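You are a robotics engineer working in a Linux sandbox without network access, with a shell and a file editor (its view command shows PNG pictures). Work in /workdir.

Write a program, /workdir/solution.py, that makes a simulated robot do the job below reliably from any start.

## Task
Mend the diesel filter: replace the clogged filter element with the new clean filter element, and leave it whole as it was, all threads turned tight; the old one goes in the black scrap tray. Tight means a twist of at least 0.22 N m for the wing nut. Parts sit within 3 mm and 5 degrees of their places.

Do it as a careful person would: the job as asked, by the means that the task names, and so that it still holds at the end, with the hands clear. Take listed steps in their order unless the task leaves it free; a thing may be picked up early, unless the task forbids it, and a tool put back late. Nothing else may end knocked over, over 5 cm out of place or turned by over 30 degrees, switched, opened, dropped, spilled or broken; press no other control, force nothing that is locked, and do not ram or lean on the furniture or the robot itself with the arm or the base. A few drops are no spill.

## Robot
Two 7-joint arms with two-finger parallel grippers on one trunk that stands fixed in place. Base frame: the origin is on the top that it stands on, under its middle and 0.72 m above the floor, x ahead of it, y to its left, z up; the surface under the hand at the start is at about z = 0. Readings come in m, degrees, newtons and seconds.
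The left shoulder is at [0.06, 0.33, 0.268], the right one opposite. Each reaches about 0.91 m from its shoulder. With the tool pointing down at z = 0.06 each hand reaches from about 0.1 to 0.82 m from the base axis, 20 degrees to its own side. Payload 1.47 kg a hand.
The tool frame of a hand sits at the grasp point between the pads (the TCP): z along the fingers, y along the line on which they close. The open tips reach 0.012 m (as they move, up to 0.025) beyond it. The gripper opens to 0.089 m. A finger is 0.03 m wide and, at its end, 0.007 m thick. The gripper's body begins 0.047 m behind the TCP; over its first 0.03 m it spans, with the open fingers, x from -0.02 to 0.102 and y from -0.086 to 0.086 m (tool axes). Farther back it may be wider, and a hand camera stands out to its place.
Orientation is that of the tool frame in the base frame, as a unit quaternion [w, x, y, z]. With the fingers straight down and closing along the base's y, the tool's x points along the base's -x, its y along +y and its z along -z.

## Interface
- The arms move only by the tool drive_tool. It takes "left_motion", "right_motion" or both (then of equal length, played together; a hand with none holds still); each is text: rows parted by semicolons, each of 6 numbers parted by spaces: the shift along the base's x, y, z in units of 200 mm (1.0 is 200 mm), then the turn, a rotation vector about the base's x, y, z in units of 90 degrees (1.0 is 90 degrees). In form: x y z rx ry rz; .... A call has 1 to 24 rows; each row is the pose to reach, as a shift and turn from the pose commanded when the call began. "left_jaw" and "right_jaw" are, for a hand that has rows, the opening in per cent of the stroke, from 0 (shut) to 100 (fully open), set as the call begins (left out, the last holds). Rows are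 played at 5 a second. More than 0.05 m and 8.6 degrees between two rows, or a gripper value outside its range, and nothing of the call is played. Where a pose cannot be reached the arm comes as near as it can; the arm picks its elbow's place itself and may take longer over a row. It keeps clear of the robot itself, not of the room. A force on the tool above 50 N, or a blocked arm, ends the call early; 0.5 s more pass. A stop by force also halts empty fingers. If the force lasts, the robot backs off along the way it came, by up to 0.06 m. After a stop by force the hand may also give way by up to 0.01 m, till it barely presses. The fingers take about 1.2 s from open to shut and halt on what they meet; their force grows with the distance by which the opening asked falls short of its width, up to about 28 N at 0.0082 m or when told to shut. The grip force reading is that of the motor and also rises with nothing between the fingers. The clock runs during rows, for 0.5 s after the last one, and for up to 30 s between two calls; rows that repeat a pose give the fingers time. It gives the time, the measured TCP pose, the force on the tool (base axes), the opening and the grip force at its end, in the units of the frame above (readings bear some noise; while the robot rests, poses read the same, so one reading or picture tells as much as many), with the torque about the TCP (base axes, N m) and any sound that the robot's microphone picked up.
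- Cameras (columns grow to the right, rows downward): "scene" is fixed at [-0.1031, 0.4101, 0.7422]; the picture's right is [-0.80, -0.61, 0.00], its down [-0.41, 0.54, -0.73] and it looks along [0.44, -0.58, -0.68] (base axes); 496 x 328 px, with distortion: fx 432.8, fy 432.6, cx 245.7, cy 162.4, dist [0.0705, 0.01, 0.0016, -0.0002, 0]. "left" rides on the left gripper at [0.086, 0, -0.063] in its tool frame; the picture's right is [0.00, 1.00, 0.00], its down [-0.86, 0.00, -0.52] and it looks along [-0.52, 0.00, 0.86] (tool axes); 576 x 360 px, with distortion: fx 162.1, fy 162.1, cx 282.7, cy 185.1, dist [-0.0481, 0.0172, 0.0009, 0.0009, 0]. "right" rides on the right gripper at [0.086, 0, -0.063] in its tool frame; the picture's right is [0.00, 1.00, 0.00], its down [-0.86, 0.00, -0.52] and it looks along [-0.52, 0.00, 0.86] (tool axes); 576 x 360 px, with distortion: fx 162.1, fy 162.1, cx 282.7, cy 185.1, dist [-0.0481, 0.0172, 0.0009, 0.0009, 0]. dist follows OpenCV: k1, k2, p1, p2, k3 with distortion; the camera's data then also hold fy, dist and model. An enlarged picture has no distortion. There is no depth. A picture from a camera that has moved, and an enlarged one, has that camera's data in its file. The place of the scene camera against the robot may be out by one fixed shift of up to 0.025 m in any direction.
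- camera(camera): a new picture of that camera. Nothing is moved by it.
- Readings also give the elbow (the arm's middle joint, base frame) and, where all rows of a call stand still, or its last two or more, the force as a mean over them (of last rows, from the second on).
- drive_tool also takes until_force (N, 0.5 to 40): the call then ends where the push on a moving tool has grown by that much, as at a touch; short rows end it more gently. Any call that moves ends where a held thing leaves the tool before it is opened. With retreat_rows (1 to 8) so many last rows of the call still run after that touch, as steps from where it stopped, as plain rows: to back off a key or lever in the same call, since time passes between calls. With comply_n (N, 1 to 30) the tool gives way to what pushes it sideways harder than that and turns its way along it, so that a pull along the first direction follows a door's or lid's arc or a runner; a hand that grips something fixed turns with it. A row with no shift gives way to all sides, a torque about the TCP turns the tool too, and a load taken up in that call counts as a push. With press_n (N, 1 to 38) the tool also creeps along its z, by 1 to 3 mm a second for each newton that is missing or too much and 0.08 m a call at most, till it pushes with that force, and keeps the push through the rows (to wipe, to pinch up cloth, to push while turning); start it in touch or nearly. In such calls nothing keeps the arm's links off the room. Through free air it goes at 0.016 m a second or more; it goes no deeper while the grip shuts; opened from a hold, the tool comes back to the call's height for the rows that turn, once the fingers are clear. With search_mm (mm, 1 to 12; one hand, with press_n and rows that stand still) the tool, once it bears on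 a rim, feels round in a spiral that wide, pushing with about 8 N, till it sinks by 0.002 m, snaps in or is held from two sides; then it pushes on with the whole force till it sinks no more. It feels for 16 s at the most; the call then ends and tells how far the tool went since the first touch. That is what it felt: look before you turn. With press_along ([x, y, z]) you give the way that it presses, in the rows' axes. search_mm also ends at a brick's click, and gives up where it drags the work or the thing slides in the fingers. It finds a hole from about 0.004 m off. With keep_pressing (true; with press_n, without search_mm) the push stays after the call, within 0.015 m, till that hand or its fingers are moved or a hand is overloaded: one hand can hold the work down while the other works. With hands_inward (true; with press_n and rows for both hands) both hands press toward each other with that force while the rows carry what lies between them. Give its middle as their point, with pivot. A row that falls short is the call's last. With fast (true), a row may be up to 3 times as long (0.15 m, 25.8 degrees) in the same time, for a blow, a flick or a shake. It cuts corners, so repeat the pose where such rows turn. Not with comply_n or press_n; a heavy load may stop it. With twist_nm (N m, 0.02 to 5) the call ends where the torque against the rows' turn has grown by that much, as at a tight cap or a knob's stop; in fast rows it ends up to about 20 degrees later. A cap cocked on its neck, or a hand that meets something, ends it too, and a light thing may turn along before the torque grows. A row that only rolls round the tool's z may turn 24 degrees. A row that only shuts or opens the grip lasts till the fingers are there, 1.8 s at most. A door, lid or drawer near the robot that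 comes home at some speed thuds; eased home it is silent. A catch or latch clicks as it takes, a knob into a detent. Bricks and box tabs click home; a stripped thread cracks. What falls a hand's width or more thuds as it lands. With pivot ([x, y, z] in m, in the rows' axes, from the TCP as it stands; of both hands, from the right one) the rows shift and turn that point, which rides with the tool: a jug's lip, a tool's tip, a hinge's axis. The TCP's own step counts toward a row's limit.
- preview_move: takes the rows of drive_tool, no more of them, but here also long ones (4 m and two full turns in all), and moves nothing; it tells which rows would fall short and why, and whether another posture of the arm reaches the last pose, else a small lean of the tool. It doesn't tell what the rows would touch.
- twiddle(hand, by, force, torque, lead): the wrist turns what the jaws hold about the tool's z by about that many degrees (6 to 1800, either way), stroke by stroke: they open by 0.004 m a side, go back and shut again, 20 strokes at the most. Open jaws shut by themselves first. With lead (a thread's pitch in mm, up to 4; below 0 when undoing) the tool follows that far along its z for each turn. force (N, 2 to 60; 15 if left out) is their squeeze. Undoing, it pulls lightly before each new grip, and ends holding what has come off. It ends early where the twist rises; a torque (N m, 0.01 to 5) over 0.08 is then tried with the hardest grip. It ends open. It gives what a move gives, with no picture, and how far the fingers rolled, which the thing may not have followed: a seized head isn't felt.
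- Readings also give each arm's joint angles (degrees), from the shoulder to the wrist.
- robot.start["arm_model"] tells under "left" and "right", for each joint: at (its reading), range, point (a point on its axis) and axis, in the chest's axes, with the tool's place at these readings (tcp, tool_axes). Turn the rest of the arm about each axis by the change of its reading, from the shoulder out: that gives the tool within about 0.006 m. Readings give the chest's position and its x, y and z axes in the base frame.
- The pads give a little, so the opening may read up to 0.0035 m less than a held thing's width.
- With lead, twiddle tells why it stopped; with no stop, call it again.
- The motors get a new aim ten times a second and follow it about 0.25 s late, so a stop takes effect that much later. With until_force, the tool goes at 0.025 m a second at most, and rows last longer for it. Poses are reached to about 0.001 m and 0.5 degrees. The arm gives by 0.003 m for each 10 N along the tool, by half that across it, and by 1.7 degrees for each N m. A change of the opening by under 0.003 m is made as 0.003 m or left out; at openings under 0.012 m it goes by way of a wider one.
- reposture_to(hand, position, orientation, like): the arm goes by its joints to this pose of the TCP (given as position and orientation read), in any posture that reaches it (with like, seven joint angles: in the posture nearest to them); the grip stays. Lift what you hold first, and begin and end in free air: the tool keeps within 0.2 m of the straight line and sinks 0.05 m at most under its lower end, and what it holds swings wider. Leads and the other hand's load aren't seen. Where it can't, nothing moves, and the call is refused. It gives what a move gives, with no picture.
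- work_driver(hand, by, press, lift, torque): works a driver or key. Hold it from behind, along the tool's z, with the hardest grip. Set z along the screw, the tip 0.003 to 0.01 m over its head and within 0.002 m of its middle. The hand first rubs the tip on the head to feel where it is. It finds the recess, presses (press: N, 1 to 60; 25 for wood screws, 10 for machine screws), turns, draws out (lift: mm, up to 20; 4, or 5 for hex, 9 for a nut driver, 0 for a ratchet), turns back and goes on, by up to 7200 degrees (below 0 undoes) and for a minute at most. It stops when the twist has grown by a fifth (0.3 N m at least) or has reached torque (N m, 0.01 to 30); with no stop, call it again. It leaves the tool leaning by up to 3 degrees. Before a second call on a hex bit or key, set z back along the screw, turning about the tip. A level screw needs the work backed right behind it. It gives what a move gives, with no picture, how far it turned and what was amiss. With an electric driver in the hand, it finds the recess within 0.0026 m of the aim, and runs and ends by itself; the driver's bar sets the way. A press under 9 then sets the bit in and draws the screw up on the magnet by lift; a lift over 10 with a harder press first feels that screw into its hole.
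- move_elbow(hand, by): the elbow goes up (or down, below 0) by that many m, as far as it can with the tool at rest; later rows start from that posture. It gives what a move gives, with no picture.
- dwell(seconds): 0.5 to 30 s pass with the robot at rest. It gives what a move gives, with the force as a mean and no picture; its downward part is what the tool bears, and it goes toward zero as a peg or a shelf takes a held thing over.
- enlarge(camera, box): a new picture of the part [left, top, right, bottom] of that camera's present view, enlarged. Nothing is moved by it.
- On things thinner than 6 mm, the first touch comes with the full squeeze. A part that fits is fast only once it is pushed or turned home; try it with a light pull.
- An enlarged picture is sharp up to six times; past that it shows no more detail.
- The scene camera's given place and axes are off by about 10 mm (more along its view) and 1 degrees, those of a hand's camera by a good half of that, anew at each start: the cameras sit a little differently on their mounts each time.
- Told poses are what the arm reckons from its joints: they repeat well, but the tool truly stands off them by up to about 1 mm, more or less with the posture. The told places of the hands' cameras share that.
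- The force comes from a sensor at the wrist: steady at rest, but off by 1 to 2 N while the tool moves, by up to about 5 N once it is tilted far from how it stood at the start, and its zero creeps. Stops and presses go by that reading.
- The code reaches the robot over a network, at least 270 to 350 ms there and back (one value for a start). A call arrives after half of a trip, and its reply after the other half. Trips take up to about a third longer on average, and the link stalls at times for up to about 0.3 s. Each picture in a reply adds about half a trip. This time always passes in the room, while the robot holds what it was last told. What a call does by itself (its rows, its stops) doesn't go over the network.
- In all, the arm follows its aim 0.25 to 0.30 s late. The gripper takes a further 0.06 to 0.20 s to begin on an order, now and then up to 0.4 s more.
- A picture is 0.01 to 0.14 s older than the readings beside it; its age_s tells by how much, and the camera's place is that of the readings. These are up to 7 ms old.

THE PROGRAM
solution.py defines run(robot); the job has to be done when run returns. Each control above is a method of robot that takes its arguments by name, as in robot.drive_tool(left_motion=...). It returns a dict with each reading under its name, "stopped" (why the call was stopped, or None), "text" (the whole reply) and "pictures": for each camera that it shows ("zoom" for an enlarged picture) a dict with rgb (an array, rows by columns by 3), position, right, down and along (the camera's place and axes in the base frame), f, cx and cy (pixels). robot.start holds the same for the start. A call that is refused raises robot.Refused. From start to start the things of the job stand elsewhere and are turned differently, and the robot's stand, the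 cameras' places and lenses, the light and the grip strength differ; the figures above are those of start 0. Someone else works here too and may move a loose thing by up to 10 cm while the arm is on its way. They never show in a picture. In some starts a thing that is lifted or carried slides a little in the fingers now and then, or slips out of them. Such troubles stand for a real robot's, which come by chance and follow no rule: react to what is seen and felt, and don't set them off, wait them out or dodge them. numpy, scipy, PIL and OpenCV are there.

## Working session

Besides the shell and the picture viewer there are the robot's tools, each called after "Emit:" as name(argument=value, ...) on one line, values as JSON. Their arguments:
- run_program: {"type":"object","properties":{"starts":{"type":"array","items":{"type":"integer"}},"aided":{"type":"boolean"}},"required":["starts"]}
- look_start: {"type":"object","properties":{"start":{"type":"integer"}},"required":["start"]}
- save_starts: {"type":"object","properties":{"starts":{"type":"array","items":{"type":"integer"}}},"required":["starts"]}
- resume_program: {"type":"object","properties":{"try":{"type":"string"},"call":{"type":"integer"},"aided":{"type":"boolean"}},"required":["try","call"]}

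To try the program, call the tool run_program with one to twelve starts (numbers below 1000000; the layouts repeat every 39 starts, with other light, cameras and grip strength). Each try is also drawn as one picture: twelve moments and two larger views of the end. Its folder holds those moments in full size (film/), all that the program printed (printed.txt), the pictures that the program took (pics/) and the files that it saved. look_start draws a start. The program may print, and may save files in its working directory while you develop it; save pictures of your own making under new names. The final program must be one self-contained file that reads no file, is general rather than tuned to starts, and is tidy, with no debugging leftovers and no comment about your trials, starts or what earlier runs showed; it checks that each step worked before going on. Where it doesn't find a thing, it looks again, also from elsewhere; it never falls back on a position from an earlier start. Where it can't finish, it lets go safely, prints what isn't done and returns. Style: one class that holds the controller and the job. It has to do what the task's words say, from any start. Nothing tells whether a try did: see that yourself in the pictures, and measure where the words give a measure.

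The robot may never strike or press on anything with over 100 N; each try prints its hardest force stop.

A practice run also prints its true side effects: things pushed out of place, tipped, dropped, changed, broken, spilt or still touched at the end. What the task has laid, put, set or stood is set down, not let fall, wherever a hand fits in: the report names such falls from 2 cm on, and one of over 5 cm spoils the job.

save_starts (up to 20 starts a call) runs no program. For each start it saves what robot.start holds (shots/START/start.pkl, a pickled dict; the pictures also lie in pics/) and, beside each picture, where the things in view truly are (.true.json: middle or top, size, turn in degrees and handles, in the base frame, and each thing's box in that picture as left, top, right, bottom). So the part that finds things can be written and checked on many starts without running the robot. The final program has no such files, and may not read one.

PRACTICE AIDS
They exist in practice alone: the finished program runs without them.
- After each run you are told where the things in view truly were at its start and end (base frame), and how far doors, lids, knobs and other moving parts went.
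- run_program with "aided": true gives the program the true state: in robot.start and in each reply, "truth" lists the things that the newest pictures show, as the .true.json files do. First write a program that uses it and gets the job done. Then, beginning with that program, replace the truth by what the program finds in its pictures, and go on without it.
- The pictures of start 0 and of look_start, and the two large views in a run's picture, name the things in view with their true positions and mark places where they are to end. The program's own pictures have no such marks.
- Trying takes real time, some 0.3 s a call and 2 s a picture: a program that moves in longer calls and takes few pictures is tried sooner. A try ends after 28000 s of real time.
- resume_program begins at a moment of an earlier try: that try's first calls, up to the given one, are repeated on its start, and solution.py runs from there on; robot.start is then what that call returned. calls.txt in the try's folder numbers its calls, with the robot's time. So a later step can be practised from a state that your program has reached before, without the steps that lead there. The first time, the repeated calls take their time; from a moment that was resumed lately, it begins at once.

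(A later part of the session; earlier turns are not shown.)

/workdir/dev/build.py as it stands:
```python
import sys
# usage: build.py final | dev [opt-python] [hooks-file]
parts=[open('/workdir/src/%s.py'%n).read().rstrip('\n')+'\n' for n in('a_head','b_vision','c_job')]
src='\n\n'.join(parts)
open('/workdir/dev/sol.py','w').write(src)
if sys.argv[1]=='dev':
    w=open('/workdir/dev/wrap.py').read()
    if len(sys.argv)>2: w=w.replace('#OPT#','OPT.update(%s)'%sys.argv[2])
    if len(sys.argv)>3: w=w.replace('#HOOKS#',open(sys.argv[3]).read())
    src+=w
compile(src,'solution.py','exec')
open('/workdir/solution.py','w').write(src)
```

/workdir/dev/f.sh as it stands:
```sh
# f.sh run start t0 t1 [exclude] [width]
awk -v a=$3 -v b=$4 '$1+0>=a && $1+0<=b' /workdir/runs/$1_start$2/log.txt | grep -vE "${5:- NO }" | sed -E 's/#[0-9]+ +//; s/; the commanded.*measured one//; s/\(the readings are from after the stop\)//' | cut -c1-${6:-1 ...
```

```bash
cd /workdir; sh dev/f.sh 047 212 0 660 " NO |elbow" 190 | head -50; tail -1 runs/047_start212/log.txt; python3 dev/build.py final; cp -r src src_v8; wc -l solution.py
```

```text
 516 put_on cup
 516 choose cup {'right': (28, -4), 'left': (-7, -44)}
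 516 use right
 516 calibrate_camera
 550 mount [-7.4 -3.5 8.1 3.1 -15.1 -8.9] score 0.60 err=[-0.7 0.2 0.0] tilt=0
 550 fetch cup
 550 pick_up cup
 550 hold moving [74.8 32.1 37.5] roll 58 tilt -33 release -33 merit -12.2
 563 fit[6] cup ok s=0.66 c=0.94 [65.7 27.2 0.0] y-0 t0 err=[0.7 0.2 0.0] tilt=0
 569 feel 3 to z 37.5 free p=[74.8 32.0 38.1] yaw=-150 roll=58 tilt=-33 F=[ 0.2 -0.5  0.7] Tz=-0.03 gap=64.8 j3=17
 575 shut p=[74.3 31.8 37.6] yaw=-150 roll=58 tilt=-33 F=[-0.1  0.   0.9] Tz=-0.02 gap=22.8 j3=17
 576 KEY right hand out of reach, approached as far as the arm can row 1 (row 1: the arm would meet the robot's body; short by 0.008 m and 0.0 degrees)
 576 FAIL pick_up the arm could not follow its way p=[74.2 31.5 39.6] yaw=-150 roll=58 tilt=-33 F=[ 0.  -0.4 -0.2] Tz=-0.03 gap=22.8 j3=17
Trying again: the arm could not follow its way.
 576 back_off
 576 TIGHT -30 right [74.2 31.5 39.6] [-150.1  -33.3]
 577 KEY right hand out of reach, approached as far as the arm can row 1 (row 1: the arm would meet the robot's body; short by 0.019 m and 0.0 degrees)
 581 feel 3 to z 39.6 free p=[114.7 31.5 39.6] yaw=-150 roll=52 tilt=-33 F=[-0.1 -0.5 -0.2] Tz=-0.03 gap=22.8 j3=15
 584 put_on cup
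 584 set_aside
 584 easiest right [194.9 58.3 37.8] roll 10 tilt -33 merit 35
 584 set_down
 596 feel 6 to z 57.8 free p=[194.4 58.5 57.3] yaw=-119 roll=10 tilt=-33 F=[ 0.1 -0.3  0.1] Tz=-0.01 gap=22.8 j3=14
 599 feel 2.5 to z 29.8 TOUCH p=[194.8 58.2 37.7] yaw=-119 roll=9 tilt=-33 F=[ 0.3 -0.9  1.4] Tz=-0.02 gap=22.8 j3=14
 603 fit[7] cup ok s=0.73 c=0.95 [190.2 48.8 0.0] y-0 t0 err=[0.2 -0.2 0.0] tilt=0
 603 choose cup {'right': (28, -4), 'left': (-7, -44)}
 603 use right
 603 fetch cup
 603 pick_up cup
 603 hold fitting [190.2 48.8 30.0] roll -0 tilt 0 release 0 merit 35.0
 610 fit[8] cup ok s=0.69 c=0.97 [190.1 49.0 0.0] y0 t0 err=[0.1 -0.0 0.0] tilt=0
 610 fit[8] cup ok s=0.33 c=0.86 [193.1 53.9 12.9] y180 t179 err=[3.1 5.1 -3.1] tilt=0
 616 feel 3 to z 30.0 free p=[189.9 49.3 30.6] yaw=-109 roll=0 tilt=0 F=[ 0.3 -0.1  0.7] Tz=0.01 gap=48.0 j3=18
 622 shut p=[190.8 49.0 29.7] yaw=-108 roll=-1 tilt=-0 F=[0.4 0.1 0.7] Tz=0.00 gap=22.8 j3=18
 622 fit[9] cup ok s=0.52 c=0.73 [190.9 48.7 -0.0] y31 t0 err=[-0.1 -0.3 -0.0] tilt=0
 622 load [-0.2 -0.0 29.7]
 624 slip_on_stud
 636 fit[10] filter ok s=0.61 c=0.28 [147.7 -149.9 0.0] y-116 t0 err=[-0.3 0.1 0.0] tilt=0
 636 fit[11] cup ok s=0.66 c=0.83 [136.1 -106.4 178.1] y-116 t0 err=[0.1 -0.4 0.1] tilt=0
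 636 load [-0.1 -0.1 38.1]
 652 feel 4 to z 129.3 TOUCH p=[147.8 -149.6 135.0] yaw=-256 roll=140 tilt=0 F=[-0.1 -0.4  0.9] Tz=0.01 gap=22.8 j3=3
 654 feel 7 to z 129.3 TOUCH p=[148.0 -149.2 135.1] yaw=-255 roll=140 tilt=0 F=[ 0.  -0.4  1.2] Tz=0.01 gap=22.8 j3=4
 654 fit[12] cup ok s=0.50 c=0.77 [148.0 -149.1 97.0] y-116 t0 err=[-0.1 -0.1 -0.0] tilt=0
 654 load [-0.2 -0.0 38.1]
END real 216 cpu 19 elbow-wall 0.251 right calibrate_camera 8 elbow-dev 0.153 right calibrate_camera 18
1592 solution.py
```

Emit:
run_program(starts=[219,220,221,222,223,224,225,226,227,228,229,230])

```text
start 219: the program ran to its end; ended at 1016 s after 520 calls; force stops 0; side effects: none; picture: runs/048_start219/film.png
truly, at the start (base frame, m): filter bowl middle [0.219, 0.043, 0.076], turned -167.0 degrees; clean filter element middle [0.219, 0.327, 0.038], turned -176.0 degrees; filter lid middle [0.219, 0.043, 0.091], turned -167.0 degrees; wing nut middle [0.219, 0.043, 0.147], turned -167.0 degrees; scrap top [0.164, -0.153, 0.004], turned -113.0 degrees; leaflet middle [0.496, 0.11, 0.133], turned -72.0 degrees; black scrap tray middle [0.164, -0.153, 0.02], turned -113.0 degrees
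truly, at the end (base frame, m): filter bowl middle [0.219, 0.043, 0.076], turned -168.0 degrees; clean filter element middle [0.22, 0.042, 0.06], turned 131.0 degrees; filter lid middle [0.22, 0.043, 0.091], turned -169.0 degrees; wing nut middle [0.219, 0.043, 0.147], turned -43.0 degrees; clogged filter element middle [0.172, -0.136, 0.042], turned 178.0 degrees; leaflet middle [0.496, 0.11, 0.133], turned -72.0 degrees; black scrap tray middle [0.164, -0.153, 0.02], turned -113.0 degrees
The wing nut is down on the lid, with a twist of 0.43 N m.
The filter has its clean element and is tight; the clogged element is in the scrap tray.

start 220: the program ran to its end; ended at 986 s after 495 calls; force stops 0; side effects: none; picture: runs/048_start220/film.png
truly, at the start (base frame, m): filter bowl middle [0.224, -0.175, 0.076], turned -45.0 degrees; clean filter element middle [0.147, 0.006, 0.038], turned 156.0 degrees; filter lid middle [0.224, -0.175, 0.091], turned -45.0 degrees; wing nut middle [0.224, -0.175, 0.147], turned -45.0 degrees; scrap top [0.235, -0.391, 0.004], turned -109.0 degrees; black scrap tray middle [0.235, -0.391, 0.02], turned -109.0 degrees
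truly, at the end (base frame, m): filter bowl middle [0.223, -0.178, 0.076], turned -46.0 degrees; clean filter element middle [0.222, -0.179, 0.06], turned -168.0 degrees; filter lid middle [0.223, -0.178, 0.091], turned -38.0 degrees; wing nut middle [0.223, -0.178, 0.147], turned 130.0 degrees; clogged filter element middle [0.258, -0.4, 0.042], turned -100.0 degrees; scrap top [0.235, -0.391, 0.004], turned -109.0 degrees; black scrap tray middle [0.235, -0.391, 0.02], turned -109.0 degrees
The wing nut is down on the lid, with a twist of 0.37 N m.
The filter has its clean element and is tight; the clogged element is in the scrap tray.

start 221: the program ran to its end; ended at 961 s after 498 calls; force stops 0; side effects: none; picture: runs/048_start221/film.png
truly, at the start (base frame, m): filter bowl middle [0.17, 0.161, 0.076], turned -66.0 degrees; clean filter element middle [0.404, 0.101, 0.038], turned -62.0 degrees; filter lid middle [0.17, 0.161, 0.091], turned -66.0 degrees; wing nut middle [0.17, 0.161, 0.147], turned -66.0 degrees; scrap top [0.17, -0.063, 0.004], turned -94.0 degrees; black scrap tray middle [0.17, -0.063, 0.02], turned -94.0 degrees; leaflet middle [0.657, 0.098, 0.133], turned -93.0 degrees
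truly, at the end (base frame, m): filter bowl middle [0.17, 0.161, 0.076], turned -66.0 degrees; filter lid middle [0.17, 0.161, 0.091], turned -65.0 degrees; wing nut middle [0.17, 0.161, 0.147], turned 8.0 degrees; clogged filter element middle [0.17, -0.065, 0.042], turned -79.0 degrees; scrap top [0.17, -0.063, 0.004], turned -94.0 degrees; black scrap tray middle [0.17, -0.063, 0.02], turned -94.0 degrees
Trying again: the wing nut is not where it was.
The wing nut is down on the lid, with a twist of 0.41 N m.
The filter has its clean element and is tight; the clogged element is in the scrap tray.

start 222: the program ran to its end; ended at 1052 s after 541 calls; force stops 0; side effects: none; picture: runs/048_start222/film.png
truly, at the start (base frame, m): filter bowl middle [0.222, 0.057, 0.076], turned -105.0 degrees; clean filter element middle [0.215, 0.264, 0.038], turned 47.0 degrees; filter lid middle [0.222, 0.057, 0.091], turned -105.0 degrees; wing nut middle [0.222, 0.057, 0.147], turned -105.0 degrees; scrap top [0.022, -0.167, 0.004], turned -54.0 degrees; leaflet middle [0.502, 0.131, 0.133], turned -89.0 degrees
truly, at the end (base frame, m): filter bowl middle [0.222, 0.058, 0.076], turned -106.0 degrees; clean filter element middle [0.221, 0.058, 0.06], turned -38.0 degrees; filter lid middle [0.222, 0.058, 0.091], turned -111.0 degrees; wing nut middle [0.222, 0.058, 0.147], turned -51.0 degrees; clogged filter element middle [0.023, -0.16, 0.042], turned 74.0 degrees; scrap top [0.022, -0.167, 0.004], turned -54.0 degrees; leaflet middle [0.502, 0.131, 0.133], turned -89.0 degrees; black scrap tray middle [0.022, -0.167, 0.02], turned -54.0 degrees
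Trying again: the fingers have missed their hold.
The wing nut is down on the lid, with a twist of 0.45 N m.
The filter has its clean element and is tight; the clogged element is in the scrap tray.

start 223: the program ran to its end; ended at 956 s after 497 calls; force stops 0; side effects: none; picture: runs/048_start223/film.png
truly, at the start (base frame, m): filter bowl middle [0.364, -0.197, 0.076], turned -96.0 degrees; clean filter element middle [0.095, -0.048, 0.038], turned 116.0 degrees; filter lid middle [0.364, -0.197, 0.091], turned -96.0 degrees; wing nut middle [0.364, -0.197, 0.147], turned -96.0 degrees; scrap top [0.297, -0.403, 0.004], turned -45.0 degrees; leaflet middle [0.572, -0.046, 0.133], turned -35.0 degrees; black scrap tray middle [0.297, -0.403, 0.02], turned -45.0 degrees
truly, at the end (base frame, m): filter bowl middle [0.364, -0.197, 0.076], turned -97.0 degrees; filter lid middle [0.364, -0.197, 0.091], turned -95.0 degrees; wing nut middle [0.364, -0.197, 0.147], turned -95.0 degrees; clogged filter element middle [0.299, -0.403, 0.042], turned -131.0 degrees; scrap top [0.297, -0.403, 0.004], turned -45.0 degrees; leaflet middle [0.572, -0.046, 0.133], turned -35.0 degrees; black scrap tray middle [0.297, -0.403, 0.02], turned -45.0 degrees
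Trying again: the clean element is not where it was.
The wing nut is down on the lid, with a twist of 0.49 N m.
The filter has its clean element and is tight; the clogged element is in the scrap tray.

start 224: the program ran to its end; ended at 966 s after 497 calls; force stops 0; side effects: none; picture: runs/048_start224/film.png
truly, at the start (base frame, m): filter bowl middle [0.221, 0.056, 0.076], turned -108.0 degrees; clean filter element middle [0.406, 0.138, 0.038], turned 87.0 degrees; filter lid middle [0.221, 0.056, 0.091], turned -108.0 degrees; wing nut middle [0.221, 0.056, 0.147], turned -108.0 degrees; scrap top [0.206, -0.189, 0.004], turned -117.0 degrees; black scrap tray middle [0.206, -0.189, 0.02], turned -117.0 degrees; leaflet middle [0.692, -0.115, 0.133], turned -89.0 degrees
truly, at the end (base frame, m): filter bowl middle [0.221, 0.056, 0.076], turned -108.0 degrees; clean filter element middle [0.22, 0.056, 0.06], turned 109.0 degrees; filter lid middle [0.221, 0.056, 0.091], turned -117.0 degrees; wing nut middle [0.221, 0.056, 0.147], turned 122.0 degrees; clogged filter element middle [0.233, -0.179, 0.042], turned -133.0 degrees; scrap top [0.206, -0.189, 0.004], turned -117.0 degrees; black scrap tray middle [0.206, -0.189, 0.02], turned -117.0 degrees
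Trying again: the part has slipped from the fingers.
The wing nut is down on the lid, with a twist of 0.48 N m.
The filter has its clean element and is tight; the clogged element is in the scrap tray.

start 225: the program ran to its end; ended at 940 s after 472 calls; force stops 0; side effects: none; picture: runs/048_start225/film.png
truly, at the start (base frame, m): filter bowl middle [0.206, 0.011, 0.076], turned -63.0 degrees; clean filter element middle [0.045, 0.125, 0.038], turned -1.0 degrees; filter lid middle [0.206, 0.011, 0.091], turned -63.0 degrees; wing nut middle [0.206, 0.011, 0.147], turned -63.0 degrees; scrap top [0.254, -0.271, 0.004], turned -99.0 degrees; leaflet middle [0.513, -0.068, 0.133], turned -75.0 degrees; black scrap tray middle [0.254, -0.271, 0.02], turned -99.0 degrees
truly, at the end (base frame, m): filter bowl middle [0.206, 0.012, 0.076], turned -63.0 degrees; filter lid middle [0.207, 0.012, 0.091], turned -67.0 degrees; wing nut middle [0.206, 0.012, 0.147], turned -50.0 degrees; clogged filter element middle [0.279, -0.254, 0.042], turned -119.0 degrees; scrap top [0.254, -0.271, 0.004], turned -99.0 degrees; leaflet middle [0.513, -0.068, 0.133], turned -75.0 degrees; black scrap tray middle [0.254, -0.271, 0.02], turned -99.0 degrees
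The wing nut is down on the lid, with a twist of 0.46 N m.
The filter has its clean element and is tight; the clogged element is in the scrap tray.

start 226: the program ran to its end; ended at 963 s after 477 calls; force stops 0; side effects: none; picture: runs/048_start226/film.png
truly, at the start (base frame, m): filter bowl middle [0.192, -0.072, 0.076], turned -46.0 degrees; clean filter element middle [0.11, 0.129, 0.038], turned 69.0 degrees; filter lid middle [0.192, -0.072, 0.091], turned -46.0 degrees; wing nut middle [0.192, -0.072, 0.147], turned -46.0 degrees; scrap top [0.257, -0.304, 0.004], turned -52.0 degrees; leaflet middle [0.527, -0.154, 0.133], turned -106.0 degrees; black scrap tray middle [0.257, -0.304, 0.02], turned -52.0 degrees
truly, at the end (base frame, m): filter bowl middle [0.192, -0.072, 0.076], turned -47.0 degrees; filter lid middle [0.192, -0.071, 0.091], turned -48.0 degrees; wing nut middle [0.192, -0.072, 0.147], turned -52.0 degrees; clogged filter element middle [0.286, -0.307, 0.042], turned -106.0 degrees; scrap top [0.257, -0.304, 0.004], turned -52.0 degrees; black scrap tray middle [0.257, -0.304, 0.02], turned -52.0 degrees; leaflet middle [0.527, -0.154, 0.133], turned -106.0 degrees
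Trying again: the part has slipped from the fingers.
The wing nut is down on the lid, with a twist of 0.39 N m.
The filter has its clean element and is tight; the clogged element is in the scrap tray.

start 227: the program ran to its end; ended at 957 s after 501 calls; force stops 0; side effects: none; picture: runs/048_start227/film.png
truly, at the start (base frame, m): filter bowl middle [0.196, 0.085, 0.076], turned -117.0 degrees; clean filter element middle [0.29, 0.338, 0.038], turned -174.0 degrees; filter lid middle [0.196, 0.085, 0.091], turned -117.0 degrees; wing nut middle [0.196, 0.085, 0.147], turned -117.0 degrees; scrap top [0.123, -0.145, 0.004], turned -54.0 degrees; leaflet middle [0.59, -0.094, 0.133], turned -99.0 degrees
truly, at the end (base frame, m): filter bowl middle [0.195, 0.085, 0.076], turned -117.0 degrees; clean filter element middle [0.195, 0.084, 0.06], turned 129.0 degrees; filter lid middle [0.194, 0.085, 0.091], turned -116.0 degrees; wing nut middle [0.195, 0.085, 0.147], turned -174.0 degrees; clogged filter element middle [0.128, -0.12, 0.042], turned -131.0 degrees; scrap top [0.123, -0.145, 0.004], turned -54.0 degrees; black scrap tray middle [0.123, -0.145, 0.02], turned -54.0 degrees
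The wing nut is down on the lid, with a twist of 0.41 N m.
The filter has its clean element and is tight; the clogged element is in the scrap tray.

start 228: the program ran to its end; ended at 1004 s after 518 calls; force stops 0; side effects: none; picture: runs/048_start228/film.png
truly, at the start (base frame, m): filter bowl middle [0.187, 0.046, 0.076], turned -85.0 degrees; clean filter element middle [0.202, 0.232, 0.038], turned 149.0 degrees; filter lid middle [0.187, 0.046, 0.091], turned -85.0 degrees; wing nut middle [0.187, 0.046, 0.147], turned -85.0 degrees; scrap top [0.196, -0.168, 0.004], turned -50.0 degrees; leaflet middle [0.51, -0.089, 0.133], turned -84.0 degrees; black scrap tray middle [0.196, -0.168, 0.02], turned -50.0 degrees
truly, at the end (base frame, m): filter bowl middle [0.187, 0.046, 0.076], turned -85.0 degrees; clean filter element middle [0.187, 0.047, 0.06], turned 112.0 degrees; brass clamp cup middle [0.187, 0.047, 0.105], turned -79.0 degrees; filter lid middle [0.187, 0.047, 0.091], turned -69.0 degrees; wing nut middle [0.187, 0.046, 0.147], turned -43.0 degrees; clogged filter element middle [0.199, -0.141, 0.042], turned -90.0 degrees; scrap top [0.196, -0.168, 0.004], turned -50.0 degrees; black scrap tray middle [0.196, -0.168, 0.02], turned -50.0 degrees; leaflet middle [0.51, -0.089, 0.133], turned -84.0 degrees
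Trying again: the part has slipped from the fingers.
The wing nut is down on the lid, with a twist of 0.41 N m.
The filter has its clean element and is tight; the clogged element is in the scrap tray.

start 229: the program ran to its end; ended at 959 s after 486 calls; force stops 0; side effects: none; picture: runs/048_start229/film.png
truly, at the start (base frame, m): filter bowl middle [0.328, -0.187, 0.076], turned -22.0 degrees; clean filter element middle [0.258, 0.038, 0.038], turned -70.0 degrees; filter lid middle [0.328, -0.187, 0.091], turned -22.0 degrees; wing nut middle [0.328, -0.187, 0.147], turned -22.0 degrees; scrap top [0.433, -0.387, 0.004], turned -63.0 degrees; leaflet middle [0.539, -0.065, 0.133], turned -50.0 degrees; black scrap tray middle [0.433, -0.387, 0.02], turned -63.0 degrees
truly, at the end (base frame, m): filter bowl middle [0.329, -0.187, 0.076], turned -23.0 degrees; clean filter element middle [0.329, -0.186, 0.06], turned 177.0 degrees; filter lid middle [0.329, -0.186, 0.091], turned -22.0 degrees; wing nut middle [0.329, -0.187, 0.147], turned 89.0 degrees; clogged filter element middle [0.433, -0.388, 0.042], turned -67.0 degrees; scrap top [0.433, -0.387, 0.004], turned -63.0 degrees; leaflet middle [0.539, -0.065, 0.133], turned -50.0 degrees; black scrap tray middle [0.433, -0.387, 0.02], turned -63.0 degrees
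The wing nut is down on the lid, with a twist of 0.44 N m.
The filter has its clean element and is tight; the clogged element is in the scrap tray.

start 230: the program ran to its end; ended at 1259 s after 580 calls; force stops 0; side effects: none; picture: runs/048_start230/film.png
truly, at the start (base frame, m): filter bowl middle [0.234, 0.049, 0.076], turned -164.0 degrees; clean filter element middle [0.256, 0.238, 0.038], turned -69.0 degrees; filter lid middle [0.234, 0.049, 0.091], turned -164.0 degrees; wing nut middle [0.234, 0.049, 0.147], turned -164.0 degrees; scrap top [0.198, -0.203, 0.004], turned -70.0 degrees; leaflet middle [0.568, -0.045, 0.133], turned -107.0 degrees
truly, at the end (base frame, m): filter bowl middle [0.234, 0.049, 0.076], turned -164.0 degrees; clean filter element middle [0.234, 0.05, 0.06], turned -72.0 degrees; filter lid middle [0.234, 0.049, 0.091], turned -160.0 degrees; wing nut middle [0.234, 0.049, 0.147], turned -58.0 degrees; clogged filter element middle [0.21, -0.176, 0.042], turned 175.0 degrees; scrap top [0.198, -0.203, 0.004], turned -70.0 degrees; black scrap tray middle [0.198, -0.203, 0.02], turned -70.0 degrees; leaflet middle [0.568, -0.045, 0.133], turned -107.0 degrees
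Trying again: the part has slipped from the fingers.
Trying again: the part has slipped from the fingers.
Trying again: the part has slipped from the fingers.
The wing nut is down on the lid, with a twist of 0.42 N m.
The filter has its clean element and is tight; the clogged element is in the scrap tray.
```

```bash
cd /workdir; wc -l solution.py; ls runs | tail -15; ls runs/048_start230
```

```text
1592 solution.py
045_start212
046_start212
047_start212
048_start219
048_start220
048_start221
048_start222
048_start223
048_start224
048_start225
048_start226
048_start227
048_start228
048_start229
048_start230
calls.txt
film
film.png
pics
printed.txt
solution.py
```

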